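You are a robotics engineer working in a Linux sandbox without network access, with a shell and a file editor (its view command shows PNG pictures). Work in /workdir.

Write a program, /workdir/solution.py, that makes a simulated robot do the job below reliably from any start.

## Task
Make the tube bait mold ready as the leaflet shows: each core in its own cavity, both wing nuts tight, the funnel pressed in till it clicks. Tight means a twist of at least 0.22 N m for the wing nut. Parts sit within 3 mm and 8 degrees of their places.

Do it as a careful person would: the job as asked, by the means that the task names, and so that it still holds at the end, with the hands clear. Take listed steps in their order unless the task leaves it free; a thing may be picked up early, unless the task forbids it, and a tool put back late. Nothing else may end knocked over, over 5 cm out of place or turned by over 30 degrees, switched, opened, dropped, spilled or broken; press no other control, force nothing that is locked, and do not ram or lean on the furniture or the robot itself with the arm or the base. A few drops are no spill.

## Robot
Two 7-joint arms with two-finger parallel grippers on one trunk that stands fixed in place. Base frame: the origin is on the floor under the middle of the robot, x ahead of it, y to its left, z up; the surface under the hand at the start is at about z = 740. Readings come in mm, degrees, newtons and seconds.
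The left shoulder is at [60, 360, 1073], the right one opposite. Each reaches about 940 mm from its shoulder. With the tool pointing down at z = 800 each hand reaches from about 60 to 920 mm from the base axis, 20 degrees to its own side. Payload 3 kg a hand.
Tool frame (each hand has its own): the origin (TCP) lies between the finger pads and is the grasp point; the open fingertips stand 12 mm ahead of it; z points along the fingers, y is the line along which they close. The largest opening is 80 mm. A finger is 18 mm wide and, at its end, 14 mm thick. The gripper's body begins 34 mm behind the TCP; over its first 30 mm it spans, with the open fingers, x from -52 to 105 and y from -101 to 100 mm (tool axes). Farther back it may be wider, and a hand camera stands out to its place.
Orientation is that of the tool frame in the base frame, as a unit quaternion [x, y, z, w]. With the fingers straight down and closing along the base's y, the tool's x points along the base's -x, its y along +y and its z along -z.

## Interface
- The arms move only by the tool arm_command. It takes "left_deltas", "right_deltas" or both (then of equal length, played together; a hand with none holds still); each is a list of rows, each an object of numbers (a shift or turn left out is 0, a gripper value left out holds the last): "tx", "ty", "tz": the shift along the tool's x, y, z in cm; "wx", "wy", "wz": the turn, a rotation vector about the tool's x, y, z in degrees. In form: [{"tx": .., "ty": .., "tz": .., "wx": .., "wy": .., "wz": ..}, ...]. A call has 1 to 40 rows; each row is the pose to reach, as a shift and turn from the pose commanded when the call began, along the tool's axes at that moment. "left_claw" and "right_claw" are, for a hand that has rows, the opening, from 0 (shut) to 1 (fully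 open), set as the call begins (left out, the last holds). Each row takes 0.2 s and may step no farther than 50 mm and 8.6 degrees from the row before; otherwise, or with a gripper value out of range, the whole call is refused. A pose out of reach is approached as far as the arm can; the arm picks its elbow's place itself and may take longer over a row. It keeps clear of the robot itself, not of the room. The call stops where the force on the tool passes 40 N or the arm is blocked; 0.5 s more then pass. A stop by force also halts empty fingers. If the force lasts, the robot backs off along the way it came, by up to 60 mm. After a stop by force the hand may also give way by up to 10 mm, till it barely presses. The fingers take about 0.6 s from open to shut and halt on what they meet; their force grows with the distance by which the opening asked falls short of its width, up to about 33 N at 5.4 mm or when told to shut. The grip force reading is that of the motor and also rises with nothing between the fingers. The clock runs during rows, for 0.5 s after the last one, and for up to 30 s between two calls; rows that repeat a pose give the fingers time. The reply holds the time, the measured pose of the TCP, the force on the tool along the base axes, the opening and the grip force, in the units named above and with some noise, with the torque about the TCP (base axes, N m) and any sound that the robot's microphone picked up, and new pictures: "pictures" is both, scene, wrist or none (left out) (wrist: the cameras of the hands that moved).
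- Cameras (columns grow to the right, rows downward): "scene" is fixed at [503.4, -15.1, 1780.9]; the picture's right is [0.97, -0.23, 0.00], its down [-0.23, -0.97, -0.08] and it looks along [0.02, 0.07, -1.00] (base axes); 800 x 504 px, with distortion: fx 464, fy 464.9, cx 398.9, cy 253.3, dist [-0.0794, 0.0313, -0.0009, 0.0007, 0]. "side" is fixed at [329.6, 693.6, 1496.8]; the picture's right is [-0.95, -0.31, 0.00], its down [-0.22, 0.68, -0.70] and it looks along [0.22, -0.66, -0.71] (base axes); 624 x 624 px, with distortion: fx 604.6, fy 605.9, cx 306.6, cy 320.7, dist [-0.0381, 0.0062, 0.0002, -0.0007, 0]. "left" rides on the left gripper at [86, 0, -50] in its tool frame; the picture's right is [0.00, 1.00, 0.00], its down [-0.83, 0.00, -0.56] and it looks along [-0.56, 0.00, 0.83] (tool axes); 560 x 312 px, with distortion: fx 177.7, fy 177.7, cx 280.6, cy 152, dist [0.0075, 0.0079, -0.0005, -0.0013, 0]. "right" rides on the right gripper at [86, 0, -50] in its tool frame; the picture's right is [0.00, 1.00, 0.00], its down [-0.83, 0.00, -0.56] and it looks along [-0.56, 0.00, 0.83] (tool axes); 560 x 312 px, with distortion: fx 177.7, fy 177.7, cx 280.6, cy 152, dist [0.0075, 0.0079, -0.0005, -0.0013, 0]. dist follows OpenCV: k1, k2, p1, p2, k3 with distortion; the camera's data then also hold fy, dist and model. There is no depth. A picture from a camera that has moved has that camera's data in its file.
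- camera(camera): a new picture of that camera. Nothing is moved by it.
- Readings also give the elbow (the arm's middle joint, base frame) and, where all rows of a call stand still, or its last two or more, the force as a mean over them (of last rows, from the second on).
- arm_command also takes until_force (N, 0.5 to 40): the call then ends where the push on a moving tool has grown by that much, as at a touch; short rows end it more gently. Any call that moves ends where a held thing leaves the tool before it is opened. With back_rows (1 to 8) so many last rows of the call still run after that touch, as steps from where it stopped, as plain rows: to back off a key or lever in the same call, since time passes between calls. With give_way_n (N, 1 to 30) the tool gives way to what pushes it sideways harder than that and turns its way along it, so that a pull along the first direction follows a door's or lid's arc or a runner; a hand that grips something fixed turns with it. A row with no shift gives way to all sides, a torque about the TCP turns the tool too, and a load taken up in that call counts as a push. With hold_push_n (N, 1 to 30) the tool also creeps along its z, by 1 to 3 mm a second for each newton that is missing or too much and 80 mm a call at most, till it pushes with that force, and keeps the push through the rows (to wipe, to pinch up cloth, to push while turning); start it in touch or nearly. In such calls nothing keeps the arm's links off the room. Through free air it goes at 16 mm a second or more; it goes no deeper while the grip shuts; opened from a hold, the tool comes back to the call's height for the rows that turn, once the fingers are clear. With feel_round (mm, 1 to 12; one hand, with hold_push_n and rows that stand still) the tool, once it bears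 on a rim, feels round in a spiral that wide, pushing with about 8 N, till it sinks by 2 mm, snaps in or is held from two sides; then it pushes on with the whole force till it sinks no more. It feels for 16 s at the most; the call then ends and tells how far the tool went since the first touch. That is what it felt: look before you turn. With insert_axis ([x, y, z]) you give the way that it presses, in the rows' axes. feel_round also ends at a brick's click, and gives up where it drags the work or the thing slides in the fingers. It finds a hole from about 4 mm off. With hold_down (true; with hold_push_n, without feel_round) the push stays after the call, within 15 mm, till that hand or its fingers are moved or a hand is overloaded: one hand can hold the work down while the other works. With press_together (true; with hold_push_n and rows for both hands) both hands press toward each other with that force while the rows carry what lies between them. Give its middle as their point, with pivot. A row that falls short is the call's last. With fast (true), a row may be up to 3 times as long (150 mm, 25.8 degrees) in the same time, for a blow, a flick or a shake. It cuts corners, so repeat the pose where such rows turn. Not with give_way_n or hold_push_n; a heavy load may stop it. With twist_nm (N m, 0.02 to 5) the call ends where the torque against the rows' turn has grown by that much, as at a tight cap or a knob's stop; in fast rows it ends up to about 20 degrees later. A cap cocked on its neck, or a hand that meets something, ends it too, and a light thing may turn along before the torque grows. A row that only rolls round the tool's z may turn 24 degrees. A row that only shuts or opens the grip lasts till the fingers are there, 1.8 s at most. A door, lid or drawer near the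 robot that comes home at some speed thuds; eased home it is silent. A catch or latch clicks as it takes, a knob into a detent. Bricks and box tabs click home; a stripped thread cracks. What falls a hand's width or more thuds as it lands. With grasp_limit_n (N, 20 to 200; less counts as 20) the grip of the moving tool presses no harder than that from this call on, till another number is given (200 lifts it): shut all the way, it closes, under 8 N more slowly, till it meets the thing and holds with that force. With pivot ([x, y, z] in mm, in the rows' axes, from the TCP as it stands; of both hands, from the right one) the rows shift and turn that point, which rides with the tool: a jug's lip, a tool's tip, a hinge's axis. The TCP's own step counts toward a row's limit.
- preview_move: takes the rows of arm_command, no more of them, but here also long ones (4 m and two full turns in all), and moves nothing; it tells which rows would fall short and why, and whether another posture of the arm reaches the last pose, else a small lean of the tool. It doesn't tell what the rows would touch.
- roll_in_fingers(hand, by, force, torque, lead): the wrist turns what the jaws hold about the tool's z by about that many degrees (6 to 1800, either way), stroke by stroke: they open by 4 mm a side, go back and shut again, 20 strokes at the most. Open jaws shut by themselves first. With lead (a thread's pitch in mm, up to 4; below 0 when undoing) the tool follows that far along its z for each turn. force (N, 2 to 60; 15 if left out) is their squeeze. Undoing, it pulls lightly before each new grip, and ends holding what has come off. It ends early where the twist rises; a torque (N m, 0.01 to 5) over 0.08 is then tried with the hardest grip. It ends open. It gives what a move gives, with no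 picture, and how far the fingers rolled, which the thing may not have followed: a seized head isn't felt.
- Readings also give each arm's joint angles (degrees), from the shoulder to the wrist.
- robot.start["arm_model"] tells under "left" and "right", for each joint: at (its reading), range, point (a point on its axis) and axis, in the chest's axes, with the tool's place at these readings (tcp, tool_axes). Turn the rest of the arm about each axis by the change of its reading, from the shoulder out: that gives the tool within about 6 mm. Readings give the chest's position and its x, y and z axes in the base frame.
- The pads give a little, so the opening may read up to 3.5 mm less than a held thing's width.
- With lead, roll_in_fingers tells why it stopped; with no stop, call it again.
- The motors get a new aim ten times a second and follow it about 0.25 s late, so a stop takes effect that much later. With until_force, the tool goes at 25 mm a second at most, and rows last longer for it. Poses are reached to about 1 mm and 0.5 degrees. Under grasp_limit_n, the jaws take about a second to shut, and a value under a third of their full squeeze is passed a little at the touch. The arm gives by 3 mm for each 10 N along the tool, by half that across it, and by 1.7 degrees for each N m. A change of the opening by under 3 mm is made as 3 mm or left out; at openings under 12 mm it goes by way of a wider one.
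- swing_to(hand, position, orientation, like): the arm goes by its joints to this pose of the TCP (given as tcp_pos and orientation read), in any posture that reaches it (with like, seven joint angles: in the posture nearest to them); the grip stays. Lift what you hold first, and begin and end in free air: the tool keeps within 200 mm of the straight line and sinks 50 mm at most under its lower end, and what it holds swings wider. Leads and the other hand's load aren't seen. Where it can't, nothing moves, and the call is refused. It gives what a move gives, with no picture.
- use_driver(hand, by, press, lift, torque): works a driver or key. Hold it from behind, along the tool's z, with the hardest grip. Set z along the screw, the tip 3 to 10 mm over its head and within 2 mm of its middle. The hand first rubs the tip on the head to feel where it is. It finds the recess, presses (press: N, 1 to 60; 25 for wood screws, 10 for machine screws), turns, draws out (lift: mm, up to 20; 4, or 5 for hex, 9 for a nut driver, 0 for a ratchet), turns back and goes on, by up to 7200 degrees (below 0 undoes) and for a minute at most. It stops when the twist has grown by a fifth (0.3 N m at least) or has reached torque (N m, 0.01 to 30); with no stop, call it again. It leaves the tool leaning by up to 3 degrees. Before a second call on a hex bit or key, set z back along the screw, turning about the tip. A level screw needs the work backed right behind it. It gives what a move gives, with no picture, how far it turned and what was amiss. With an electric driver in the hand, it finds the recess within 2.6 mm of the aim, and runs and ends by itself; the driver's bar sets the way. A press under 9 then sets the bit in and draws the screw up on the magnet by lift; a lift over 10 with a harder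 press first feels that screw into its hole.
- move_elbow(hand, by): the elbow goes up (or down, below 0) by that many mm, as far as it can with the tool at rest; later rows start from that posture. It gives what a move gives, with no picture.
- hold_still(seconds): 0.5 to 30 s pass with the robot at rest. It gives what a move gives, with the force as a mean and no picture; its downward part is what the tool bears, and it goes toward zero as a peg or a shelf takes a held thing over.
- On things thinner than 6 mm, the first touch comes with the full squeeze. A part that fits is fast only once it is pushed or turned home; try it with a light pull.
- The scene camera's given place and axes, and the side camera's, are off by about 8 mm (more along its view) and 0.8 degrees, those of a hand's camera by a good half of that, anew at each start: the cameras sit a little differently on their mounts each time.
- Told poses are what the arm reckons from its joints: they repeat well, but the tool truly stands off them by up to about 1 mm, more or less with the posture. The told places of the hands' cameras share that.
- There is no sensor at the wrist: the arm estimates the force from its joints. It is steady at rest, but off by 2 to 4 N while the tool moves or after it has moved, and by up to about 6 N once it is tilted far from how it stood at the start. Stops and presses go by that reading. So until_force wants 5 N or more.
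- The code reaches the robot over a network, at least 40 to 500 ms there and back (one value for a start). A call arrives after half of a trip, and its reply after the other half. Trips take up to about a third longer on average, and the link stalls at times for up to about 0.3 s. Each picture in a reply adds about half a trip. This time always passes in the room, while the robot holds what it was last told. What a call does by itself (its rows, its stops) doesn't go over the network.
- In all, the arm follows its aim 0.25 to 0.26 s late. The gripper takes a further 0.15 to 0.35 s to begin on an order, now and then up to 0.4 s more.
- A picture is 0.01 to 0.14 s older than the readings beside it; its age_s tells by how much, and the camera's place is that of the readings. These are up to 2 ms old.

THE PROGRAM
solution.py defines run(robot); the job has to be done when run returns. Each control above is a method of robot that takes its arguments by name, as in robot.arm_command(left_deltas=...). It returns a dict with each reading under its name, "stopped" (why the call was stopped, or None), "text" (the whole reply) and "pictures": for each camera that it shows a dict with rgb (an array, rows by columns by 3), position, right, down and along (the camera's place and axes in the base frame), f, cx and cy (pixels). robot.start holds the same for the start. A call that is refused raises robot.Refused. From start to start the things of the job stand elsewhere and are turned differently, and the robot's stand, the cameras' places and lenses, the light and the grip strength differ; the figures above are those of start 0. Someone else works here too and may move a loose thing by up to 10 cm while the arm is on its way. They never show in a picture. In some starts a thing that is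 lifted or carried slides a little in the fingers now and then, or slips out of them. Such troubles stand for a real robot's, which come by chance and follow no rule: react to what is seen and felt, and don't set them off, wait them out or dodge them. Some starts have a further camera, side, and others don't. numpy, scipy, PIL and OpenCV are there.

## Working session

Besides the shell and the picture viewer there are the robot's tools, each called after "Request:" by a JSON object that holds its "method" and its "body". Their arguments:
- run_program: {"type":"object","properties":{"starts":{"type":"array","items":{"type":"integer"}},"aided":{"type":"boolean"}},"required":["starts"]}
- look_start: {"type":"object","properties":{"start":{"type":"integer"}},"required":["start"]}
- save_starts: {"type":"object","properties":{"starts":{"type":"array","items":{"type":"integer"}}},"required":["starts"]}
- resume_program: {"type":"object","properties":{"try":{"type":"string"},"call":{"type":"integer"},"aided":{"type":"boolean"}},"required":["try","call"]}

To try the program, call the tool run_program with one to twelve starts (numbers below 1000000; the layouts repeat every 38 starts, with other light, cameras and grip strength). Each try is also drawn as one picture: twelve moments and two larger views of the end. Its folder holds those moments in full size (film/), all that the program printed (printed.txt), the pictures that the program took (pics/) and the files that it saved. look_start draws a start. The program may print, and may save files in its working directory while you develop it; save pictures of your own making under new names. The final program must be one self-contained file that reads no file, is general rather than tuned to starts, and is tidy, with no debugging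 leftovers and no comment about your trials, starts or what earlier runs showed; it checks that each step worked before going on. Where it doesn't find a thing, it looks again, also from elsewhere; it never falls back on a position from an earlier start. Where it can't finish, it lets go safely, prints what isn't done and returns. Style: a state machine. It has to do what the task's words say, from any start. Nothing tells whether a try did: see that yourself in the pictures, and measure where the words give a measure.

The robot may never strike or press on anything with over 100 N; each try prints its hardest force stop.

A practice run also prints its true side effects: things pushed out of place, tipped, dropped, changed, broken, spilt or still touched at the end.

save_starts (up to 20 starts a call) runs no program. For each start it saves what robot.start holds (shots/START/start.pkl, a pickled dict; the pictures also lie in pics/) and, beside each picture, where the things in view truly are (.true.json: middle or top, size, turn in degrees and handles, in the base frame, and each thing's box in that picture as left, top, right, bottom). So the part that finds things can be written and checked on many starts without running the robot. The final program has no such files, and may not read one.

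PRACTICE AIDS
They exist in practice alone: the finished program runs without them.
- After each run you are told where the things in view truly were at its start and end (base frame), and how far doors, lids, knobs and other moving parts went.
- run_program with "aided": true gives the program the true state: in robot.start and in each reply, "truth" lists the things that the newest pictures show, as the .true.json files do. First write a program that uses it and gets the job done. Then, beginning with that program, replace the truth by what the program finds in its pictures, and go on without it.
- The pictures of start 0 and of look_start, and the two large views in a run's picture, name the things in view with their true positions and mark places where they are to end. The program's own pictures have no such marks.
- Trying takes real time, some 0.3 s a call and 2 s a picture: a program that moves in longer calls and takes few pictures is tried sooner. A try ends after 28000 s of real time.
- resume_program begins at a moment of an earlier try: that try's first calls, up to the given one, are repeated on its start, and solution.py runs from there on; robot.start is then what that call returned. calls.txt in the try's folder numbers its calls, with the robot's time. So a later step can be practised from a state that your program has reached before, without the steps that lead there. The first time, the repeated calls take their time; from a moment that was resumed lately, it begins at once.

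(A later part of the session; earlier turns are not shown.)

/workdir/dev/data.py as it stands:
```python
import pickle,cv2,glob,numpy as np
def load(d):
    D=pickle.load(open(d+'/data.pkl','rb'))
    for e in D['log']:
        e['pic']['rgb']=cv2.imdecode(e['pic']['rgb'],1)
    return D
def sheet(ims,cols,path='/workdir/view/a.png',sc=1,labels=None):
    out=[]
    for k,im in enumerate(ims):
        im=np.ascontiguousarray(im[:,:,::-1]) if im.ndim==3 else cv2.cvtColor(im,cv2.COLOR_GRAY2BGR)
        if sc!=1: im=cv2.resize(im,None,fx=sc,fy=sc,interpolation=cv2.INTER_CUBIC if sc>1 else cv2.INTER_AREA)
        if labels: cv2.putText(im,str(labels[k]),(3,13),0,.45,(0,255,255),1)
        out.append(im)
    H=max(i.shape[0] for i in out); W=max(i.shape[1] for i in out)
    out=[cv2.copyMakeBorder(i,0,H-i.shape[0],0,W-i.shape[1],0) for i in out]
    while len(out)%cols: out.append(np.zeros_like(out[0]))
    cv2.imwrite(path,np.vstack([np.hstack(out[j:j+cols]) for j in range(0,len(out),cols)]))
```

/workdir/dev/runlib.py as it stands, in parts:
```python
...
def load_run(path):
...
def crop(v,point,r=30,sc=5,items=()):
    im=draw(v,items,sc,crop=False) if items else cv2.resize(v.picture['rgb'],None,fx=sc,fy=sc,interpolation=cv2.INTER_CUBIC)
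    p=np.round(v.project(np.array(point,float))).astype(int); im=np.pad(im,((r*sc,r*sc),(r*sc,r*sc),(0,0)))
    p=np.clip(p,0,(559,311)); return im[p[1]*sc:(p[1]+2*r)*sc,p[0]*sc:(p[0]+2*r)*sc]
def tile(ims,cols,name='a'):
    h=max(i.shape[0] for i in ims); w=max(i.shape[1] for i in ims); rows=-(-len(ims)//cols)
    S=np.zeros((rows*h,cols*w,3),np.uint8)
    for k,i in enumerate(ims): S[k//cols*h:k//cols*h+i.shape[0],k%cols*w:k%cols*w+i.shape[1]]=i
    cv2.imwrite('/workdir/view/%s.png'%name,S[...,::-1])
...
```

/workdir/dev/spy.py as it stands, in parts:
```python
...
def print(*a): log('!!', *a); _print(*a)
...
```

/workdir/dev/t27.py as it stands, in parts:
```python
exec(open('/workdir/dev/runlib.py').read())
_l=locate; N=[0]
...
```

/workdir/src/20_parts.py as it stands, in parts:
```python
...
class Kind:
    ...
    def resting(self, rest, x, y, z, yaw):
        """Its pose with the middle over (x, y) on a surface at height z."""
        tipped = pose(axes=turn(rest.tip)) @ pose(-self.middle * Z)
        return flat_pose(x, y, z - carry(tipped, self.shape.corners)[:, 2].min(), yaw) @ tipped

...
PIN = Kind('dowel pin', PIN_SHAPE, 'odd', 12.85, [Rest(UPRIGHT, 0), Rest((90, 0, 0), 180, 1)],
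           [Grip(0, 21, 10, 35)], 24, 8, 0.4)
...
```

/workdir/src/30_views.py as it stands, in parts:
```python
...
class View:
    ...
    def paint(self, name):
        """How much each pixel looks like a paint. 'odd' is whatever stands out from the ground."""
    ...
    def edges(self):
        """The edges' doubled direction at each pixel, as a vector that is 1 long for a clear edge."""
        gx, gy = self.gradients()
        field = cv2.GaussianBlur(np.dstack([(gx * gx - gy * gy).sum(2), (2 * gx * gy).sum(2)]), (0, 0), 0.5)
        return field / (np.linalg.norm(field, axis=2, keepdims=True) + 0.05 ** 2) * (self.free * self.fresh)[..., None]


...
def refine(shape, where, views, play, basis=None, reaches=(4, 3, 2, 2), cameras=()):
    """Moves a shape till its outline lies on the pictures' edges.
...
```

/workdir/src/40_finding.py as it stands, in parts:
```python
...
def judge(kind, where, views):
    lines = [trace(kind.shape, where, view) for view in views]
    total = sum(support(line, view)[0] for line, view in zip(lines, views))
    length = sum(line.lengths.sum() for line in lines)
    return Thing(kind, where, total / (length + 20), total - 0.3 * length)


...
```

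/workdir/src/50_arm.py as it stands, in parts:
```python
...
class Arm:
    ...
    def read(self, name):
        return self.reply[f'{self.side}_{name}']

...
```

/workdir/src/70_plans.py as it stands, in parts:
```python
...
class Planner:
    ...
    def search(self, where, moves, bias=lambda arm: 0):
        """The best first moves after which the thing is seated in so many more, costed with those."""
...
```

```bash
cd /workdir && grep -n "TIGHTEN\|PRESS\|!!\|force" runs/030_start120/out.txt | grep -v until_force | cut -c1-250; cat dev/h.sh; cat dev/c.sh
```

```text
352:!! second dowel pin: it has slipped
646:TIGHTEN first wing nut  [call 356 clock 949 real 856]
826:TIGHTEN second wing nut  [call 498 clock 1265 real 1122]
902:      c571 l 23 {'twist_nm': 0.4} [560.6, -39.0, 800.7] F [-1.6, -4.2, 1.5] Mz -0.33 w 38.8 q [  16   42   24  105  -26   40 -113] ['stops so far: 1, the hardest at 40 N', 'stopped in row 23 (left hand): the force on the tool passed its limit at 
1033:PRESS funnel  [call 667 clock 1588 real 1473]
1060:!! The mold is ready.
# h.sh RUN from to PATTERN : high-level log
awk -v a=$2 -v b=$3 'NR>=a && NR<=b {print NR": "$0}' /workdir/runs/$1/out.txt | grep -v "^[0-9]*:       c\|:     pic\|: SURVEY\|: FIND\|: RECOVER\|: CHOOSE\|: INSPECT\|slab\|   mold\|   lid " | grep -E "${4:-.}" | sed -e 's/  */ /g; s/ \[call.*//; s/dowel //g' | cut -c1-${5:-165}
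# c.sh RUN from to : compact log lines
sed -n "$2,$3p" /workdir/runs/$1/out.txt | grep -v '^    pic' | sed -e "s/'hold_push_n'/HP/; s/'twist_nm'/TW/; s/'[a-z]*_claw'/c/; s/'until_force'/UF/; s/'pictures': 'wrist'/P/; s/ ([a-z]* hand)//; s/the force on the tool changed by as much as was asked/touch/; s/^ *//; s/, /,/g" | { if [ -z "$4" ]; then sed -e "s/ q \[[^]]* \([-0-9]*\)\]/ q7 \1/"; else cat; fi; } | cut -c1-${5:-170}
```

```bash
cd /workdir && sh dev/c.sh 030_start120 826 985 q 200; sed -n 902p runs/030_start120/out.txt
```

```text
TIGHTEN second wing nut  [call 498 clock 1265 real 1122]
c499 l 2 {c: 0.62} [562.8,-38.6,839.9] F [0.3,0.2,0.4] Mz -0.07 w 50.2 q [ 53  36 -16 103  19  47  40] 
c500 l 5  [564.3,-37.9,837.0] F [-1.1,0.9,1.9] Mz 0.07 w 50.2 q [ 55  36 -18 106  16  41  43] 
c501 l 2 {P} [564.3,-38.0,837.2] F [-1.0,0.9,1.8] Mz 0.08 w 50.2 q [ 55  36 -18 106  16  41  43] 
mold [569.6  29.4 740.1] moved [ 0.6 -0.3  0.1] -0.04
sighted yes d[-0.1  0.4 -1. ] wing nut q0.98 [563.3 -38.1 801.2] yaw 15 tilt 1 | off [-0.7 -0.1 -0.8] yaw 15 tilt 0 [111]
c502 l 1  [563.6,-39.2,836.9] F [0.3,1.3,2.4] Mz 0.02 w 50.2 q [ 56  36 -18 106  16  41  44] 
c503 l 16 {UF: 8} [563.4,-38.0,802.0] F [0.9,-0.2,1.5] Mz 0.03 w 50.2 q [ 54  40 -16 105  18  38  42] 
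c504 l 2 {c: 0.0} [563.4,-38.2,802.2] F [1.6,-1.0,1.2] Mz 0.02 w 15.2 q [ 54  40 -16 105  18  38  42] 
c505 l 23 {TW: 0.4} [563.4,-38.3,801.9] F [-1.2,2.6,4.4] Mz 0.0 w 15.2 q [  21   40   18  105  -19   38 -118] 
c506 l 2 {c: 0.62} [563.0,-38.5,800.3] F [0.7,-0.4,2.0] Mz 0.05 w 50.2 q [  21   40   18  105  -19   38 -118] 
c507 l 1  [562.7,-38.0,807.2] F [0.1,0.8,1.0] Mz -0.02 w 50.2 q [  21   40   18  105  -18   38 -119] 
c508 l 10  [563.1,-37.8,807.6] F [-0.1,-0.3,1.6] Mz -0.04 w 50.2 q [ 53  39 -15 106  16  37  40] 
c509 l 2  [563.9,-38.4,801.5] F [-0.2,0.6,1.9] Mz 0.08 w 50.2 q [ 52  40 -15 105  16  38  40] 
c510 l 2 {c: 0.0} [563.8,-38.1,801.7] F [-0.6,1.1,2.6] Mz 0.05 w 15.2 q [ 53  40 -15 105  16  38  40] 
c511 l 23 {TW: 0.4} [562.8,-38.7,801.5] F [-3.6,2.0,5.1] Mz 0.05 w 15.2 q [  20   40   19  105  -20   38 -118] 
c512 l 2 {c: 0.62} [562.8,-38.6,801.5] F [1.0,0.2,1.6] Mz 0.04 w 50.2 q [  20   40   19  105  -20   38 -118] 
c513 l 1  [564.5,-38.6,806.2] F [0.4,0.4,-0.2] Mz -0.11 w 50.2 q [  20   40   19  105  -20   38 -118] 
c514 l 10  [564.9,-39.1,806.0] F [-0.2,1.6,0.6] Mz -0.04 w 50.2 q [ 52  39 -14 105  15  38  40] 
c515 l 2  [563.5,-38.4,801.8] F [1.6,1.2,2.5] Mz 0.02 w 50.2 q [ 52  40 -14 105  15  38  40] 
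c516 l 2 {c: 0.0} [563.5,-38.3,801.9] F [0.7,2.2,2.4] Mz 0.02 w 15.2 q [ 52  40 -14 105  15  38  40] 
c517 l 23 {TW: 0.4} [563.1,-38.5,801.5] F [0.7,1.6,4.7] Mz 0.04 w 15.2 q [  20   40   19  105  -21   38 -117] 
c518 l 2 {c: 0.62} [563.1,-38.5,800.2] F [0.2,0.0,2.5] Mz 0.07 w 50.2 q [  20   40   19  105  -21   38 -116] 
c519 l 2  [563.6,-37.8,807.4] F [1.4,0.0,0.3] Mz -0.1 w 50.2 q [  20   40   19  105  -20   39 -117] 
c520 l 10  [563.8,-38.6,808.3] F [0.3,1.2,2.3] Mz -0.03 w 50.2 q [ 52  39 -14 105  14  38  41] 
c521 l 3  [563.2,-38.2,801.1] F [0.2,-0.6,1.9] Mz 0.11 w 50.2 q [ 52  40 -14 105  14  37  41] 
c522 l 2 {c: 0.0} [563.4,-38.4,801.4] F [0.1,-1.1,0.3] Mz 0.02 w 15.2 q [ 52  39 -14 105  14  37  41] 
c523 l 23 {TW: 0.4} [563.0,-38.5,800.9] F [-1.4,0.2,4.1] Mz 0.06 w 15.2 q [  20   40   20  105  -21   38 -117] 
c524 l 2 {c: 0.62} [563.0,-38.5,799.9] F [0.7,0.3,2.1] Mz 0.12 w 50.2 q [  20   41   20  105  -21   38 -117] 
c525 l 2  [564.0,-38.6,807.5] F [0.0,0.2,0.3] Mz -0.1 w 50.2 q [  19   40   20  105  -21   38 -117] 
c526 l 10  [563.9,-38.5,807.4] F [-0.2,0.8,0.2] Mz 0.0 w 50.2 q [ 51  39 -14 105  14  37  42] 
c527 l 2  [563.5,-38.2,802.1] F [0.0,-0.1,2.8] Mz 0.15 w 50.2 q [ 51  39 -13 105  14  38  41] 
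c528 l 2 {c: 0.0} [563.0,-38.4,802.0] F [0.3,-1.3,1.7] Mz 0.14 w 15.2 q [ 51  39 -13 105  14  38  41] 
c529 l 23 {TW: 0.4} [563.4,-38.4,801.4] F [-1.2,1.1,4.4] Mz 0.15 w 15.2 q [  19   41   20  105  -21   38 -117] 
c530 l 2 {c: 0.62} [562.9,-38.3,800.4] F [0.2,-0.4,1.0] Mz 0.09 w 50.2 q [  20   41   20  105  -21   38 -116] 
c531 l 1  [563.4,-38.2,806.8] F [0.6,1.0,0.8] Mz -0.01 w 50.2 q [  19   40   20  105  -21   39 -117] 
c532 l 10  [564.2,-38.8,807.9] F [1.1,0.1,0.7] Mz 0.03 w 50.2 q [ 51  39 -14 105  14  38  42] 
c533 l 2  [563.5,-38.3,801.1] F [0.1,0.0,2.1] Mz 0.06 w 50.2 q [ 51  39 -13 105  14  37  41] 
c534 l 2 {c: 0.0} [563.1,-38.3,801.6] F [0.0,0.0,0.9] Mz -0.04 w 14.8 q [ 51  39 -14 105  14  37  42] 
c535 l 23 {TW: 0.4} [563.3,-38.3,801.1] F [0.7,1.4,4.1] Mz -0.07 w 14.8 q [  18   41   22  105  -23   38 -116] 
c536 l 2 {c: 0.62} [563.0,-38.3,799.7] F [-0.5,-0.2,2.1] Mz -0.01 w 50.2 q [  18   41   22  105  -23   38 -116] 
c537 l 2  [563.0,-38.3,807.3] F [-0.6,0.1,0.5] Mz -0.1 w 50.2 q [  18   40   22  105  -23   39 -116] 
c538 l 10  [563.7,-38.1,807.5] F [0.3,0.5,2.1] Mz -0.09 w 50.2 q [ 50  38 -12 106  12  37  42] 
c539 l 2  [563.1,-38.3,801.9] F [0.1,0.8,1.5] Mz 0.12 w 50.2 q [ 50  39 -12 105  12  37  42] 
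c540 l 2 {c: 0.0} [563.1,-38.3,802.0] F [0.3,0.5,1.6] Mz 0.12 w 14.8 q [ 50  39 -12 105  12  37  42] 
c541 l 23 {TW: 0.4} [563.1,-38.4,801.5] F [0.4,1.0,4.3] Mz 0.09 w 15.2 q [  18   41   22  105  -23   39 -115] 
c542 l 2 {c: 0.62} [563.3,-38.5,800.5] F [0.2,0.7,3.2] Mz 0.11 w 50.2 q [  18   41   22  104  -23   39 -115] 
c543 l 1  [563.3,-38.1,807.0] F [0.4,0.7,-0.2] Mz 0.06 w 50.2 q [  18   40   22  105  -23   39 -116] 
c544 l 10  [564.0,-38.3,807.5] F [0.4,0.6,2.3] Mz -0.13 w 50.2 q [ 50  38 -12 105  12  38  42] 
c545 l 2  [562.8,-39.0,801.8] F [0.6,-0.2,1.5] Mz 0.04 w 50.2 q [ 50  39 -12 105  12  37  42] 
c546 l 2 {c: 0.0} [563.3,-38.4,802.0] F [0.5,2.3,1.3] Mz -0.04 w 14.8 q [ 50  39 -12 105  12  37  42] 
c547 l 23 {TW: 0.4} [562.9,-38.6,801.5] F [2.2,2.0,4.1] Mz 0.05 w 14.8 q [  16   41   23  105  -24   39 -115] 
c548 l 2 {c: 0.62} [562.9,-38.5,800.4] F [0.1,0.7,2.4] Mz 0.07 w 50.2 q [  17   41   23  105  -24   39 -115] 
c549 l 1  [563.9,-38.9,806.9] F [0.1,1.4,1.1] Mz -0.01 w 50.2 q [  18   40   22  105  -22   39 -116] 
c550 l 10  [564.0,-39.0,807.0] F [1.0,0.8,1.3] Mz -0.02 w 50.2 q [ 50  39 -12 105  12  38  42] 
c551 l 2  [562.9,-38.1,802.1] F [-0.5,-0.5,1.7] Mz -0.02 w 50.2 q [ 50  39 -12 105  12  37  42] 
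c552 l 2 {c: 0.0} [562.9,-38.4,802.3] F [0.2,-1.2,1.4] Mz -0.03 w 14.8 q [ 50  39 -12 105  12  37  42] 
c553 l 23 {TW: 0.4} [563.6,-38.2,801.8] F [1.7,0.3,4.4] Mz 0.03 w 14.8 q [  17   41   22  105  -24   39 -115] 
c554 l 2 {c: 0.62} [563.7,-38.2,800.9] F [1.3,0.3,2.6] Mz 0.05 w 50.2 q [  17   41   22  105  -24   39 -115] 
c555 l 1  [562.9,-38.4,807.0] F [0.0,0.2,0.6] Mz 0.07 w 50.2 q [  17   41   23  105  -24   39 -115] 
c556 l 10  [562.6,-38.2,806.6] F [0.3,0.1,1.0] Mz -0.06 w 50.2 q [ 49  38 -11 106  11  37  43] 
c557 l 2  [563.7,-39.4,801.9] F [0.2,0.7,2.3] Mz 0.08 w 50.2 q [ 49  39 -11 105  11  37  43] 
c558 l 2 {c: 0.0} [563.3,-38.5,802.2] F [-0.6,3.6,2.7] Mz 0.14 w 14.8 q [ 49  39 -11 105  11  37  43] 
c559 l 23 {TW: 0.4} [563.1,-38.7,801.7] F [-3.5,3.3,5.7] Mz 0.1 w 14.8 q [  16   41   23  105  -25   39 -114] 
c560 l 2 {c: 0.62} [563.0,-38.7,801.7] F [0.3,0.1,2.1] Mz 0.1 w 50.2 q [  16   41   23  105  -25   39 -114] 
c561 l 1  [564.0,-39.1,806.4] F [0.3,0.9,0.5] Mz -0.12 w 50.2 q [  16   41   24  105  -24   39 -114] 
c562 l 10  [564.2,-38.8,806.7] F [0.6,-0.3,1.1] Mz -0.07 w 50.2 q [ 48  38 -10 105  11  37  44] 
c563 l 2  [563.3,-38.2,802.0] F [0.6,0.9,2.0] Mz 0.11 w 50.2 q [ 48  39 -10 106  11  36  43] 
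c564 l 2 {c: 0.0} [563.4,-38.4,802.1] F [0.2,0.1,1.4] Mz 0.13 w 14.8 q [ 48  39 -10 106  11  36  43] 
c565 l 23 {TW: 0.4} [563.4,-38.5,801.7] F [0.2,0.6,5.2] Mz 0.15 w 14.8 q [  16   42   24  105  -25   39 -114] 
c566 l 2 {c: 0.62} [563.2,-38.4,800.5] F [0.8,1.5,1.1] Mz 0.13 w 49.8 q [  16   42   24  105  -26   39 -114] 
c567 l 1  [564.0,-39.1,807.5] F [-0.1,0.1,0.8] Mz -0.09 w 49.8 q [  15   41   24  105  -25   40 -114] 
c568 l 10  [563.9,-38.6,807.4] F [-0.5,-0.1,1.5] Mz -0.07 w 49.8 q [ 48  38 -10 106  10  37  44] 
c569 l 2  [563.3,-38.7,802.4] F [1.4,0.8,1.6] Mz -0.02 w 49.8 q [ 48  39 -10 105  10  37  44] 
c570 l 2 {c: 0.0} [563.4,-38.2,802.2] F [2.0,0.8,2.7] Mz -0.03 w 14.8 q [ 48  39 -10 105  10  37  44] 
c571 l 23 {TW: 0.4} [560.6,-39.0,800.7] F [-1.6,-4.2,1.5] Mz -0.33 w 38.8 q [  16   42   24  105  -26   40 -113] ['stops so far: 1,the hardest at 40 N','stopped in row 23: the force on the tool passed
c572 l 2 {c: 0.62} [560.6,-39.1,800.7] F [-0.1,-0.1,1.3] Mz -0.18 w 49.8 q [  16   42   24  104  -26   40 -113] ['stops so far: 1,the hardest at 40 N']
c573 l 1  [560.6,-39.1,800.8] F [-0.1,-0.2,1.3] Mz -0.17 w 49.8 q [  16   42   24  104  -26   40 -113] ['stops so far: 1,the hardest at 40 N']
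c574 l 1  [560.6,-39.1,800.7] F [-0.1,0.0,1.3] Mz -0.18 w 49.8 q [  16   42   24  104  -26   40 -113] ['stops so far: 1,the hardest at 40 N']
c575 l 1  [560.6,-39.1,800.7] F [-0.1,0.0,1.2] Mz -0.18 w 49.8 q [  16   42   24  104  -26   40 -113] ['stops so far: 1,the hardest at 40 N']
c576 l 2 {c: 0.0} [560.6,-39.1,800.9] F [-1.4,1.9,3.4] Mz -0.09 w 38.8 q [  16   42   24  104  -26   40 -113] ['stops so far: 1,the hardest at 40 N']
c577 l 1  [562.1,-38.5,801.0] F [0.5,-6.7,0.3] Mz 0.39 w 38.8 q [  15   42   25  104  -27   40 -117] ['stops so far: 1,the hardest at 40 N']
c578 l 1  [562.1,-38.5,801.0] F [2.2,-7.2,0.3] Mz 0.1 w 38.8 q [  15   42   25  104  -27   41 -118] ['stops so far: 1,the hardest at 40 N']
c579 l 1  [562.2,-38.5,801.0] F [2.6,-7.4,0.3] Mz -0.01 w 38.8 q [  15   42   25  104  -27   41 -118] ['stops so far: 1,the hardest at 40 N']
c580 l 1  [562.2,-38.5,801.1] F [1.3,-5.2,0.3] Mz 0.02 w 38.8 q [  15   42   25  104  -27   41 -118] ['stops so far: 1,the hardest at 40 N']
c581 l 1  [562.1,-38.4,801.2] F [2.5,-8.4,1.7] Mz 0.22 w 38.4 q [  14   42   26  104  -28   41 -123] ['stops so far: 1,the hardest at 40 N']
c582 l 1  [562.1,-38.4,801.2] F [2.5,-7.8,1.7] Mz -0.02 w 38.4 q [  14   42   26  104  -28   41 -123] ['stops so far: 1,the hardest at 40 N']
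c583 l 1  [562.1,-38.4,801.3] F [3.2,-8.9,1.8] Mz -0.14 w 38.4 q [  14   42   26  104  -28   41 -123] ['stops so far: 1,the hardest at 40 N']
c584 l 1  [562.2,-38.4,801.3] F [2.7,-8.2,1.8] Mz -0.11 w 38.4 q [  14   42   26  104  -28   41 -123] ['stops so far: 1,the hardest at 40 N']
c585 l 1  [562.6,-38.4,801.2] F [3.7,-5.7,1.3] Mz 0.17 w 37.6 q [  13   43   27  104  -29   41 -128] ['stops so far: 1,the hardest at 40 N']
c586 l 1  [562.6,-38.4,801.2] F [3.5,-6.3,2.0] Mz 0.04 w 37.6 q [  13   43   27  104  -29   41 -129] ['stops so far: 1,the hardest at 40 N']
c587 l 1  [562.6,-38.4,801.2] F [3.9,-6.7,2.0] Mz -0.06 w 37.6 q [  13   43   27  104  -29   41 -129] ['stops so far: 1,the hardest at 40 N']
c588 l 1  [562.7,-38.4,801.2] F [3.8,-6.0,2.1] Mz -0.15 w 37.6 q [  13   43   27  104  -29   41 -129] ['stops so far: 1,the hardest at 40 N']
c589 l 1  [562.5,-38.2,801.3] F [3.0,-5.7,0.5] Mz -0.03 w 36.5 q [  12   43   28  104  -30   41 -134] ['stops so far: 1,the hardest at 40 N']
c590 l 1  [562.4,-38.2,801.3] F [3.2,-3.9,0.5] Mz -0.08 w 36.1 q [  12   43   28  104  -31   41 -134] ['stops so far: 1,the hardest at 40 N']
c591 l 1  [562.3,-38.2,801.3] F [3.8,-5.2,0.5] Mz -0.14 w 36.1 q [  12   43   28  104  -31   41 -134] ['stops so far: 1,the hardest at 40 N']
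c592 l 1  [562.3,-38.2,801.3] F [4.0,-4.9,0.6] Mz -0.24 w 36.1 q [  12   43   28  104  -31   42 -134] ['stops so far: 1,the hardest at 40 N']
c593 l 1  [559.3,-32.1,800.6] F [-9.5,10.7,5.1] Mz -0.78 w 25.1 q [  10   43   30  105  -32   42 -141] ['stops so far: 1,the hardest at 40 N']
c594 l 1  [559.2,-32.1,800.6] F [-9.6,11.2,5.9] Mz -0.62 w 24.7 q [  10   43   30  105  -32   42 -141] ['stops so far: 1,the hardest at 40 N']
c595 l 1  [559.1,-32.0,800.6] F [-10.8,12.4,6.1] Mz -0.44 w 24.7 q [  10   43   30  105  -31   42 -140] ['stops so far: 1,the hardest at 40 N']
c596 l 1  [559.1,-32.0,800.5] F [-9.4,10.2,3.5] Mz -0.51 w 24.7 q [  10   43   30  105  -31   42 -140] ['stops so far: 1,the hardest at 40 N']
c597 l 1  [559.9,-32.3,800.6] F [-8.9,12.5,5.3] Mz -0.08 w 23.6 q [   9   44   31  105  -33   42 -145] ['stops so far: 1,the hardest at 40 N']
c598 l 1  [559.9,-32.3,800.5] F [-9.1,13.3,5.4] Mz -0.15 w 23.6 q [   9   44   31  104  -33   42 -145] ['stops so far: 1,the hardest at 40 N']
c599 l 1  [559.9,-32.3,800.5] F [-7.9,11.5,4.5] Mz -0.2 w 23.6 q [   9   44   31  104  -33   42 -146] ['stops so far: 1,the hardest at 40 N']
c600 l 1  [559.9,-32.3,800.4] F [-7.5,11.1,4.1] Mz -0.19 w 23.6 q [   9   44   31  104  -33   42 -146] ['stops so far: 1,the hardest at 40 N']
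c601 l 1  [561.1,-32.8,800.3] F [-4.1,6.2,1.3] Mz -0.35 w 22.4 q [   8   44   32  104  -34   42 -151] ['stops so far: 1,the hardest at 40 N']
c602 l 1  [561.1,-32.8,800.3] F [-4.8,7.0,1.9] Mz -0.34 w 22.4 q [   8   44   32  104  -34   42 -151] ['stops so far: 1,the hardest at 40 N']
c603 l 1  [561.1,-32.9,800.3] F [-3.9,5.9,1.1] Mz -0.4 w 22.4 q [   8   44   32  104  -34   42 -151] ['stops so far: 1,the hardest at 40 N']
c604 l 1  [561.1,-32.9,800.3] F [-5.1,7.3,2.4] Mz -0.33 w 22.4 q [   8   44   32  104  -34   42 -151] ['stops so far: 1,the hardest at 40 N']
c605 l 1  [562.3,-35.1,800.7] F [0.8,1.3,1.1] Mz -0.71 w 19.0 q [   8   45   33  104  -35   43 -157] ['stops so far: 1,the hardest at 40 N']
c606 l 1  [562.3,-35.2,800.7] F [0.6,0.7,1.3] Mz -0.68 w 18.6 q [   8   45   33  104  -35   43 -157] ['stops so far: 1,the hardest at 40 N']
c607 l 1  [562.3,-35.3,800.7] F [1.2,-0.8,1.2] Mz -0.64 w 18.6 q [   8   45   33  104  -35   43 -157] ['stops so far: 1,the hardest at 40 N']
c608 l 1  [562.3,-35.4,800.6] F [0.8,-0.5,1.6] Mz -0.64 w 18.2 q [   8   45   33  104  -35   43 -157] ['stops so far: 1,the hardest at 40 N']
c609 l 1  [562.2,-36.8,800.5] F [1.8,-3.6,0.9] Mz -0.59 w 16.0 q [   7   45   34  104  -36   43 -162] ['stops so far: 1,the hardest at 40 N']
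c610 l 1  [562.2,-36.8,800.6] F [1.9,-4.4,1.2] Mz -0.56 w 15.6 q [   7   45   34  104  -36   43 -162] ['stops so far: 1,the hardest at 40 N']
c611 l 1  [562.2,-36.9,800.6] F [1.9,-4.6,1.2] Mz -0.55 w 15.6 q [   7   45   34  104  -36   43 -162] ['stops so far: 1,the hardest at 40 N']
c612 l 1  [562.2,-37.0,800.6] F [1.4,-3.8,1.2] Mz -0.57 w 15.6 q [   7   45   34  104  -36   43 -162] ['stops so far: 1,the hardest at 40 N']
c613 l 1  [561.9,-37.1,800.5] F [0.1,-3.0,0.5] Mz -0.14 w 14.4 q [   6   46   35  104  -37   43 -166] ['stops so far: 1,the hardest at 40 N']
c614 l 1  [561.9,-37.1,800.5] F [1.1,-4.3,0.4] Mz -0.24 w 14.4 q [   6   46   35  104  -37   43 -166] ['stops so far: 1,the hardest at 40 N']
c615 l 1  [561.9,-37.1,800.5] F [-0.4,-2.5,0.5] Mz -0.14 w 14.4 q [   6   46   35  104  -37   43 -166] ['stops so far: 1,the hardest at 40 N']
c616 l 1  [561.9,-37.0,800.5] F [0.8,-4.0,0.4] Mz -0.22 w 14.4 q [   6   46   35  104  -37   43 -166] ['stops so far: 1,the hardest at 40 N']
c617 l 2 {c: 0.62} [562.0,-36.1,801.1] F [0.8,-0.5,1.4] Mz -0.04 w 50.2 q [   6   46   35  103  -37   44 -167] ['stops so far: 1,the hardest at 40 N']
c618 l 1  [564.2,-38.5,806.7] F [-0.2,2.5,1.2] Mz -0.09 w 50.2 q [   6   45   35  103  -36   45 -167] ['stops so far: 1,the hardest at 40 N']
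c619 l 11  [564.0,-38.4,807.1] F [-0.4,1.4,0.0] Mz 0.05 w 50.2 q [ 36  38   2 105  -3  37  -7] ['stops so far: 1,the hardest at 40 N']
c620 l 2  [563.7,-38.7,802.2] F [-1.1,0.8,2.5] Mz 0.11 w 50.2 q [ 36  38   2 105  -3  37  -7] ['stops so far: 1,the hardest at 40 N']
c621 l 2 {c: 0.0} [563.2,-38.3,802.3] F [0.5,0.0,1.6] Mz -0.07 w 14.1 q [ 36  38   3 105  -3  37  -7] ['stops so far: 1,the hardest at 40 N']
c622 l 16 {TW: 0.4} [563.2,-38.3,802.0] F [-0.6,-0.1,0.7] Mz 0.32 w 14.4 q [ 25  39  14 105 -14  37 -56] ['stops so far: 1,the hardest at 40 N','stopped in row 9: the torque grew by the amount asked']
c623 l 2 {c: 0.62} [563.1,-38.1,802.2] F [-0.6,0.0,0.5] Mz 0.12 w 50.5 q [ 25  39  14 105 -14  37 -56] ['stops so far: 1,the hardest at 40 N']
c624 l 1  [563.2,-38.1,802.2] F [-0.6,0.0,0.4] Mz 0.12 w 50.5 q [ 25  39  14 105 -14  37 -56] ['stops so far: 1,the hardest at 40 N']
c625 l 1  [563.2,-38.1,802.2] F [-0.5,0.1,0.5] Mz 0.11 w 50.5 q [ 25  39  14 105 -14  37 -56] ['stops so far: 1,the hardest at 40 N']
c626 l 1  [563.2,-38.1,802.2] F [-0.5,0.0,0.4] Mz 0.12 w 50.5 q [ 25  39  14 105 -14  37 -56] ['stops so far: 1,the hardest at 40 N']
c627 l 2 {c: 0.0} [563.2,-38.1,802.2] F [1.1,-1.6,0.6] Mz 0.36 w 14.4 q [ 25  39  14 105 -14  37 -56] ['stops so far: 1,the hardest at 40 N']
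c628 l 1  [563.2,-38.1,802.2] F [-0.7,1.0,3.4] Mz 1.2 w 15.6 q [ 24  40  15 105 -15  38 -59] ['stops so far: 1,the hardest at 40 N']
c629 l 1  [563.2,-38.1,802.2] F [1.2,-0.9,2.9] Mz 0.98 w 15.6 q [ 24  40  15 105 -15  38 -60] ['stops so far: 1,the hardest at 40 N']
c630 l 1  [563.2,-38.1,802.2] F [-0.3,0.9,4.3] Mz 0.88 w 15.6 q [ 24  40  15 105 -15  38 -60] ['stops so far: 1,the hardest at 40 N']
c631 l 1  [563.2,-38.1,802.2] F [1.8,-1.5,2.1] Mz 0.83 w 15.6 q [ 24  40  15 105 -15  38 -60] ['stops so far: 1,the hardest at 40 N']
c632 l 2 {c: 0.62} [563.2,-38.1,802.2] F [1.6,0.4,2.3] Mz 0.07 w 50.5 q [ 24  40  15 105 -16  38 -61] ['stops so far: 1,the hardest at 40 N']
c633 l 6  [563.1,-38.2,837.2] F [0.8,0.2,1.2] Mz -0.05 w 50.5 q [ 23  36  16 106 -14  41 -62] ['stops so far: 1,the hardest at 40 N']
c634 l 2 {P} [563.1,-38.3,837.0] F [0.2,0.7,2.0] Mz -0.06 w 50.5 q [ 23  36  16 106 -14  41 -62] ['stops so far: 1,the hardest at 40 N']
sighted yes d[-0.  -0.1 -8.2] wing nut q0.93 [563.  -38.6 793.8] yaw -76 tilt 1 | off [-1.  -0.6 -1.2] yaw -74 tilt 0 [112]
CHOOSE second wing nut  [call 634 clock 1503 real 1392]
plan left cost 2.8 to [ 450.  -180.   750.9]  w 25.5 pick [421.1 -41.9 758.4] lean [-0.9 -1.8] [ 1.  -1.7]
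INSPECT funnel  [call 634 clock 1503 real 1394]
c635 l 2 {c: 1.0} [563.1,-38.3,837.0] F [0.3,0.8,2.1] Mz -0.05 w 80.2 q [ 23  36  16 106 -14  41 -62] ['stops so far: 1,the hardest at 40 N']
c636 l 10  [415.1,-43.2,817.6] F [0.3,1.1,3.1] Mz 0.15 w 80.2 q [ 31  25  17 129 -15  28 -41] ['stops so far: 1,the hardest at 40 N']
c637 l 2 {P} [415.4,-43.1,817.7] F [0.4,1.1,3.0] Mz 0.14 w 80.2 q [ 31  25  17 129 -15  28 -41] ['stops so far: 1,the hardest at 40 N']
c638 l 18  [420.0,-40.9,817.3] F [1.3,1.1,2.0] Mz -0.08 w 80.2 q [ 46  24   2 129  -2  27  29] ['stops so far: 1,the hardest at 40 N']
c639 l 2 {P} [420.0,-41.0,817.4] F [1.2,1.1,1.9] Mz -0.08 w 80.2 q [ 46  24   2 129  -2  27  29] ['stops so far: 1,the hardest at 40 N']
again funnel q1.14 [413.  -38.4 750.1] yaw 65 tilt 73 | off [-1.  -0.4 -0.9] yaw 153 tilt 73 [113,114]
plan left cost 2.8 to [ 460.  -180.   750.9]  w 25.5 pick [421.5 -42.4 758.5] lean [-0.9 -1.8] [ 1.  -1.7]
PICK funnel  [call 639 clock 1516 real 1405]
c640 l 2 {c: 0.49} [420.0,-41.0,817.4] F [1.2,1.1,2.0] Mz -0.08 w 39.9 q [ 46  24   2 129  -2  27  29] ['stops so far: 1,the hardest at 40 N']
c641 l 6  [421.4,-42.9,793.5] F [1.0,0.5,1.6] Mz 0.09 w 39.9 q [ 46  27   2 129  -4  22  26] ['stops so far: 1,the hardest at 40 N']
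c642 l 2 {P} [421.2,-42.5,793.4] F [0.8,0.2,1.2] Mz 0.08 w 39.9 q [ 46  27   2 130  -4  22  26] ['stops so far: 1,the hardest at 40 N']
judge funnel q1.13 [413.3 -38.  750.1] yaw 63 tilt 73 | off [-0.7  0.  -0.9] yaw 153 tilt 73 [115]
      c571 l 23 {'twist_nm': 0.4} [560.6, -39.0, 800.7] F [-1.6, -4.2, 1.5] Mz -0.33 w 38.8 q [  16   42   24  105  -26   40 -113] ['stops so far: 1, the hardest at 40 N', 'stopped in row 23 (left hand): the force on the tool passed its limit at 40 N (the readings are from after the stop)']
```

```bash
cd /workdir && grep -h "twist_nm" runs/02[0-9]_*/out.txt runs/030_*/out.txt | awk '{for(i=1;i<=NF;i++) if($i=="w") w=$(i+1); n++; if(w>17) {b++; print substr($0,1,200)}} END{print n,b}'; grep -c "torque grew" runs/030_*/out.txt; python3 - <<'E'
import glob,re
import numpy as np
fin=[];pk=[];steps=[]
for f in sorted(glob.glob('/workdir/runs/02[0-9]_*/out.txt')+glob.glob('/workdir/runs/030_*/out.txt')):
    L=open(f).read().split('\n'); on=False
    for l in L:
        if l.startswith('TIGHTEN'): on=True; M=[]
        elif on and re.match(r'[A-Z]',l):
            on=False
            if M: pk.append((max(M),f))
        elif on:
            m=re.search(r'Mz (\S+) w',l)
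            if m: M.append(float(m.group(1)))
p=np.array([a for a,_ in pk]); print(len(p),np.percentile(p,[0,5,25,50,75,95,100]))
E
grep -n "again dowel\|found dowel\|!!" runs/030_start115/out.txt | cut -c1-200; grep -h "again dowel" runs/02[3-9]_*/out.txt runs/030*/out.txt | grep "tilt 0 |" | awk '{print substr($4,2)}' | sort -n | tr '\n' ' '
```

```text
      c571 l 23 {'twist_nm': 0.4} [560.6, -39.0, 800.7] F [-1.6, -4.2, 1.5] Mz -0.33 w 38.8 q [  16   42   24  105  -26   40 -113] ['stops so far: 1, the hardest at 40 N', 'stopped in row 23 (left han
1103 1
runs/030_start115/out.txt:2
runs/030_start116/out.txt:2
runs/030_start117/out.txt:2
runs/030_start118/out.txt:2
runs/030_start119/out.txt:2
runs/030_start120/out.txt:2
runs/030_start121/out.txt:2
runs/030_start122/out.txt:2
78 [0.03  0.281 0.51  0.69  0.835 0.953 1.33 ]
124:   found dowel pin q1.08 [ 736.3 -285.4  752.6] yaw 0 tilt 0 | off [ 0.3  0.6 -0.4] yaw -58 tilt 0 [13, 25, 21]
125:   found dowel pin q0.75 [ 850.4 -351.1  752.9] yaw 0 tilt 0 | off [ 0.4 -0.1 -0.1] yaw -157 tilt 0 [13, 10, 12]
293:   again dowel pin q0.95 [ 735.9 -285.9  752.8] yaw -0 tilt 0 | off [-0.1  0.1 -0.2] yaw -58 tilt 0 [49, 50]
331:   again dowel pin q0.30 [ 850.7 -351.2  752.8] yaw 0 tilt 0 | off [ 0.7 -0.2 -0.2] yaw -157 tilt 0 [54, 55]
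332:!! second dowel pin: it is not where it was seen
425:   found dowel pin q0.85 [ 850.3 -350.9  754. ] yaw -5 tilt 4 | off [0.3 0.1 1. ] yaw -157 tilt 0 [63, 60, 62]
440:   again dowel pin q0.42 [ 843.6 -342.5  757.7] yaw 1 tilt 90 | off [-6.4  8.5  4.7] yaw -157 tilt 0 [79, 80]
467:   again dowel pin q0.94 [ 586.6 -150.4  753. ] yaw -0 tilt 0 | off [ 0.6 -0.4 -0. ] yaw -150 tilt 0 [82, 83]
1013:!! The mold is ready.
0.30 0.71 0.78 0.78 0.78 0.78 0.84 0.84 0.86 0.87 0.88 0.88 0.89 0.90 0.93 0.93 0.94 0.94 0.95 0.95 0.96 0.96 0.97 0.97 0.97 0.99 0.99 1.00 1.00 1.00 1.01 1.01 1.01 1.02 1.03 1.03 1.04 1.04 1.05 1.05 1.05 1.05 1.05 1.07 1.07 1.08 1.08 1.08 1.08 1.08 1.09 1.09 1.09 1.10 1.10 1.10 1.10 1.10 1.11 1.11 1.11 1.11 1.11 1.11 1.12 1.13 1.13 1.13 1.13 1.14 1.14 1.15 1.15 1.15 1.15 1.15 1.16 1.16 1.17 1.17 1.18 1.19 1.20 1.20 1.21 1.21 1.23 1.23 1.24 
```

```bash
cd /workdir && python3 - <<'E'
import glob,re
import numpy as np
for f in sorted(glob.glob('/workdir/runs/02[0-9]_*/out.txt')+glob.glob('/workdir/runs/030_*/out.txt')):
    L=open(f).read().split('\n'); on=False
    for l in L:
        if l.startswith('TIGHTEN'): on=True; M=[]; bad=''
        elif on and re.match(r'[A-Z]',l):
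            on=False
            if M and max(M)<0.6: print(f[14:27],bad,M[-22:])
        elif on:
            if l.startswith('!!'): bad=l
            m=re.search(r'Mz (\S+) w',l)
            if m: M.append(float(m.group(1)))
E
cat dev/lib.py | head -50; python3 - <<'E'
exec(open('/workdir/dev/runlib.py').read())
V,F=load_run('/workdir/runs/030_start115')
P=PIN.resting(PIN.rests[0],850.3,-351,740,0)
ims=[]
for n in (13,54,55,79,80):
    v=V[n]; print(n,v.e['side'],judge(PIN,refine(PIN.shape,P,[v],(1,1,.3,.1,.1,.1)),[v]).quality, v.rgb.mean())
    ims.append(crop(v,(850,-351,753),40,3))
for n in (13,54,55,79,80):
    v=V[n]; v.picture=dict(v.picture,rgb=np.uint8(np.repeat(np.linalg.norm(v.edges(),axis=2)[...,None],3,2)*255)); ims.append(crop(v,(850,-351,753),40,3))
for n in (13,54,55,79,80):
    v=V[n]; v.picture=dict(v.picture,rgb=np.uint8(np.repeat(v.paint('odd')[...,None],3,2)*255)); ims.append(crop(v,(850,-351,753),40,3))
tile(ims,5)
E
```

```text
020_start1/ou  [0.24, 0.3, 0.26, 0.25, 0.27, 0.05, 0.05, 0.04, 0.04, 0.05, 0.24, 0.45, 0.51, 0.42, 0.51, 0.06, 0.05, 0.06, 0.05, 0.07, 0.04, 0.06]
020_start1/ou  [0.18, 0.17, 0.25, 0.23, 0.25, 0.06, 0.05, 0.06, 0.05, 0.03, 0.29, 0.55, 0.37, 0.43, 0.4, 0.06, 0.06, 0.05, 0.06, 0.05, 0.09, 0.09]
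020_start2/ou  [0.14, 0.17, 0.21, 0.2, 0.22, -0.06, -0.05, -0.06, -0.06, -0.01, 0.29, 0.23, 0.25, 0.27, 0.29, -0.06, -0.07, -0.06, -0.05, -0.04, -0.13, -0.15]
020_start2/ou  [0.16, 0.38, 0.3, 0.41, 0.36, 0.1, 0.1, 0.1, 0.11, 0.1, 0.3, 0.28, 0.35, 0.37, 0.36, -0.04, -0.03, -0.05, -0.04, -0.04, 0.01, 0.0]
020_start3/ou  [0.19, 0.15, 0.11, 0.15, 0.27, 0.06, 0.07, 0.07, 0.05, 0.12, 0.34, 0.33, 0.33, 0.36, 0.52, 0.06, 0.07, 0.08, 0.06, 0.06, 0.1, 0.1]
020_start3/ou  [0.35, 0.44, 0.37, 0.32, 0.26, 0.27, 0.27, 0.26, 0.28, 0.04, 0.21, 0.41, 0.4, 0.37, 0.44, 0.07, 0.08, 0.09, 0.09, 0.09, 0.2, 0.21]
020_start4/ou  [0.18, 0.08, 0.33, 0.28, 0.19, 0.06, 0.05, 0.05, 0.05, 0.07, 0.36, 0.31, 0.36, 0.47, 0.27, 0.02, 0.03, 0.02, 0.02, 0.02, -0.01, -0.02]
020_start4/ou  [0.13, 0.27, 0.34, 0.24, 0.24, -0.02, -0.03, -0.02, -0.03, -0.01, 0.23, 0.17, 0.15, 0.23, 0.29, -0.11, -0.12, -0.1, -0.11, -0.11, -0.13, -0.14]
020_start5/ou !! first wing nut: it does not get tight [-0.05, -0.05, 0.16, 0.06, 0.15, 0.17, 0.18, -0.13, -0.13, -0.13, -0.13, -0.14, 0.02, 0.2, 0.24, 0.3, 0.23, -0.04, -0.04, -0.05, -0.04, -0.04]
020_start5/ou  [-0.13, -0.13, -0.13, -0.09, -0.08, -0.03, -0.01, 0.09, 0.45, 0.4, 0.36, 0.34, -0.01, -0.02, 0.0, -0.01, -0.01, -0.08, -0.11]
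020_start5/ou  [0.1, 0.14, 0.17, 0.2, 0.17, -0.07, -0.07, -0.07, -0.07, -0.06, 0.25, 0.39, 0.34, 0.32, 0.31, -0.02, -0.02, -0.02, -0.02, -0.02, -0.09, -0.08]
020_start6/ou  [0.13, 0.34, 0.33, 0.29, 0.41, 0.12, 0.13, 0.12, 0.12, 0.13, 0.28, 0.23, 0.39, 0.28, 0.46, 0.0, 0.0, -0.01, 0.0, 0.0, -0.01, -0.02]
020_start6/ou  [0.3, 0.06, 0.06, -0.02, 0.13, -0.15, -0.15, -0.14, -0.16, -0.18, 0.17, 0.3, 0.29, 0.46, 0.48, 0.03, 0.04, 0.04, 0.02, 0.05, -0.11, -0.12]
020_start7/ou  [0.38, 0.23, 0.17, 0.2, 0.2, 0.05, 0.05, 0.05, 0.04, 0.05, 0.16, 0.57, 0.47, 0.56, 0.48, 0.09, 0.09, 0.08, 0.09, 0.08, 0.1, 0.1]
020_start7/ou !! second wing nut: the fingers met something [-0.16, -0.11, -0.1, -0.17, 0.0, 0.05, -0.09, -0.13, -0.06]
020_start7/ou !! second wing nut: the fingers met something [-0.11, -0.06, 0.02, 0.03, -0.11, -0.07, -0.13, 0.03, 0.01, -0.06, -0.22, -0.18, -0.04, -0.07, -0.09]
020_start7/ou !! second wing nut: the fingers met something [-0.21, -0.12, -0.04, -0.06, 0.04, -0.03, -0.08, -0.04, -0.04, 0.06]
020_start7/ou  [-0.03, 0.2, 0.16, 0.15, 0.17, -0.16, -0.14, -0.15, -0.15, -0.18, 0.07, 0.32, 0.22, 0.23, 0.24, -0.2, -0.23, -0.21, -0.21, -0.21, -0.13, -0.15]
020_start8/ou !! first wing nut: the fingers met something [0.05, 0.12, 0.11, 0.11, 0.23, 0.16, 0.1, 0.11, 0.12]
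020_start8/ou  [0.37, 0.26, 0.02, 0.02, 0.24, -0.03, -0.03, -0.03, -0.03, -0.06, 0.26, 0.53, 0.55, 0.39, 0.36, 0.02, 0.02, 0.02, 0.03, 0.02, 0.03, 0.03]
020_start8/ou  [0.3, 0.11, 0.0, 0.05, 0.22, -0.11, -0.12, -0.12, -0.12, -0.12, -0.02, 0.2, 0.31, 0.37, 0.21, -0.07, -0.08, -0.07, -0.07, -0.08, -0.09, -0.08]
022_start25/o  [-0.2, -0.08, -0.13, -0.13, -0.14, -0.14, -0.1, 0.29, 0.19, 0.15, 0.18, 0.44, 0.31, 0.23, 0.24, 0.59, 0.45, 0.35, 0.33, -0.07, -0.05, -0.04]
023_start27/o  [-0.2, -0.1, -0.1, -0.1, -0.1, -0.09, 0.0, 0.06, -0.02, -0.14, 0.01, 0.38, 0.26, 0.24, 0.35, 0.49, 0.44, 0.28, 0.39, -0.2, -0.1, -0.1]
023_start27/o  [-0.21, -0.13, -0.14, -0.14, -0.14, -0.15, -0.17, 0.42, 0.15, 0.35, 0.21, 0.34, 0.35, 0.16, 0.22, 0.41, 0.28, 0.3, 0.41, -0.14, -0.2, -0.2]
023_start30/o  [-0.15, 0.08, 0.04, 0.13, 0.15, 0.09, -0.02, -0.06, -0.04, -0.09, -0.15, -0.16, -0.17, -0.16, -0.03, 0.43, 0.31, 0.39, 0.17, -0.14, 0.04, 0.04]
023_start31/o  [-0.04, -0.07, -0.03, -0.07, -0.05, -0.07, -0.07, -0.07, -0.07, -0.07, -0.06, 0.34, 0.31, 0.34, 0.18, 0.57, 0.46, 0.45, 0.43, -0.07, -0.1, -0.1]
023_start32/o  [0.1, -0.17, -0.06, -0.05, -0.07, -0.1, -0.1, -0.09, -0.1, -0.09, -0.01, 0.41, 0.32, 0.28, 0.16, 0.56, 0.38, 0.44, 0.46, 0.07, -0.12, -0.12]
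023_start33/o  [0.02, -0.09, -0.15, -0.03, -0.05, -0.11, -0.08, -0.09, -0.09, -0.06, 0.0, 0.45, 0.36, 0.32, 0.28, 0.57, 0.48, 0.46, 0.41, 0.03, -0.1, -0.09]
026_start48/o  [-0.16, -0.17, -0.06, 0.23, 0.17, 0.06, 0.08, 0.39, 0.24, 0.17, 0.19, 0.47, 0.31, 0.28, 0.22, 0.5, 0.45, 0.36, 0.33, -0.21, -0.04, -0.03]
026_start75/o  [-0.14, -0.25, -0.04, -0.1, 0.0, 0.05, -0.06, -0.05, -0.05, -0.07, 0.24, 0.37, 0.28, 0.21, 0.27, 0.51, 0.45, 0.48, 0.47, -0.12, -0.2, -0.22]
030_start116/  [-0.11, -0.06, -0.12, -0.07, -0.05, -0.12, -0.14, -0.14, -0.14, -0.14, -0.13, 0.18, 0.24, 0.05, -0.04, 0.51, 0.36, 0.4, 0.29, -0.11, -0.03, -0.03]
030_start118/  [-0.04, 0.1, -0.05, 0.01, 0.02, 0.04, -0.02, -0.03, -0.01, -0.02, 0.19, 0.46, 0.39, 0.41, 0.36, 0.54, 0.53, 0.46, 0.51, 0.06, 0.07, 0.09]
030_start120/  [0.18, 0.14, 0.19, 0.07, 0.06, -0.08, 0.05, 0.05, 0.05, 0.04, 0.03, 0.39, 0.32, 0.29, 0.41, 0.47, 0.46, 0.54, 0.53, 0.12, 0.11, 0.1]
import glob,sys,time,pickle
sys.path.insert(0,'/workdir/dev')
from data import load,sheet
for _f in sorted(glob.glob('/workdir/src/[0-9]*.py')): exec(compile(open(_f).read(),_f,'exec'))
np.set_printoptions(suppress=True,precision=2,linewidth=200)
def mkviews(log):
    cams={}; out=[]
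    for e in log:
        h=e['cam']
        if h not in('left','right'): continue
        s=e['read']; T=pose(s[h+'_tcp_pos'],Rotation.from_quat(s[h+'_orientation']).as_matrix())
        cams.setdefault(h,Camera(e['pic'],T))
        v=View(e['pic'],cams[h],T,s[h+'_grip_width']); v.tag=e['tag']; v.hand=h; v.truth=e.get('truth'); out.append(v)
    return cams,out
def draw(v,items,sc=3,pad=14,crop=True,mask=False):
    im=cv2.resize(v.picture['rgb'],None,fx=sc,fy=sc,interpolation=cv2.INTER_CUBIC); P=[]
    if mask:
        m=cv2.resize(v.free,None,fx=sc,fy=sc,interpolation=cv2.INTER_NEAREST)>.5; im[~m]=im[~m]//2+np.array([0,0,90],np.uint8)
    for s,T in items:
        l=trace(s,T,v); P.append(l.pixels)
        for p,b in zip(l.pixels,l.bounding):
            q=np.round((p+.5)*sc-.5).astype(int); im[q[1],q[0]]=(0,255,255) if b else (255,0,255)
            if sc>=4: im[q[1]:q[1]+2,q[0]:q[0]+2]=im[q[1],q[0]]
    P=np.vstack(P)
    if crop and len(P):
        a=np.maximum(P.min(0)-pad,0).astype(int)*sc; b=(P.max(0)+pad).astype(int)*sc; im=im[a[1]:b[1],a[0]:b[0]]
    return im
NOM=pose((86,0,-50),np.column_stack([Y,(-0.8277,0,-0.5612),(-0.5612,0,0.8277)]))
def true_thing(t):
    n=t['name']; c=np.array(t['centre']); R=turn(t['yaw']*Z)
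    if n=='mold core':
        k=int(np.argmin(abs(np.array((40,45,50,55))-max(t['size'])))); L=40+5*k
        return Thing(CORES[k],pose([*(c-(L/2-8)*R[:,1])[:2],c[2]-11.5],R))
    if n=='dowel pin': return Thing(PIN,pose(c-13*Z))
    if n=='upper mold half': return Thing(LID,pose(c-23*Z,R))
    if n=='pin rack': return Thing(RACK,pose([*c[:2],TABLE],R))
    if n=='wing nut': R=R@turn(t['tilt']*X); return Thing(NUT,pose(c-11*R[:,2],R))
    if n=='sprue funnel': R=R@turn(t['tilt']*X); return Thing(FUNNEL,pose(c-17*R[:,2],R))
    if n=='mold leaflet': return Thing(LEAFLET,flat_pose(*c[:2],TABLE,t['yaw'])@pose((0,-96.5,0)))
def true_things(seen):
    T=[true_thing(t) for t in seen]; T=[t for t in T if t]
    r=[t for t in T if t.kind is RACK]
    if r: T.append(Thing(MOLD,flat_pose(r[0].pose[0,3]-95,r[0].pose[1,3]+260,TABLE,-90)))
    return T
def versus(t,TT):
    o=min((u for u in TT if u.kind is t.kind),key=lambda u:np.linalg.norm(u.centre-t.centre))
    a=np.linalg.norm(turn_vector(o.pose[:3,:3].T@t.pose[:3,:3]))
    if t.kind in(PIN,FUNNEL,NUT): a=angle_between(o.pose[:3,2],t.pose[:3,2])
    if t.kind is RACK: a=min(a,180-a)
    return np.linalg.norm(o.centre-t.centre),a
13 right 0.8022262925890515 108.22886332417582
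54 right 0.37079088476208155 104.87156211843711
55 right 0.38064418691756874 107.69546894078144
79 right 0.5216784899478919 93.4316659035409
80 right 0.37301974568459134 101.58096573565324
```

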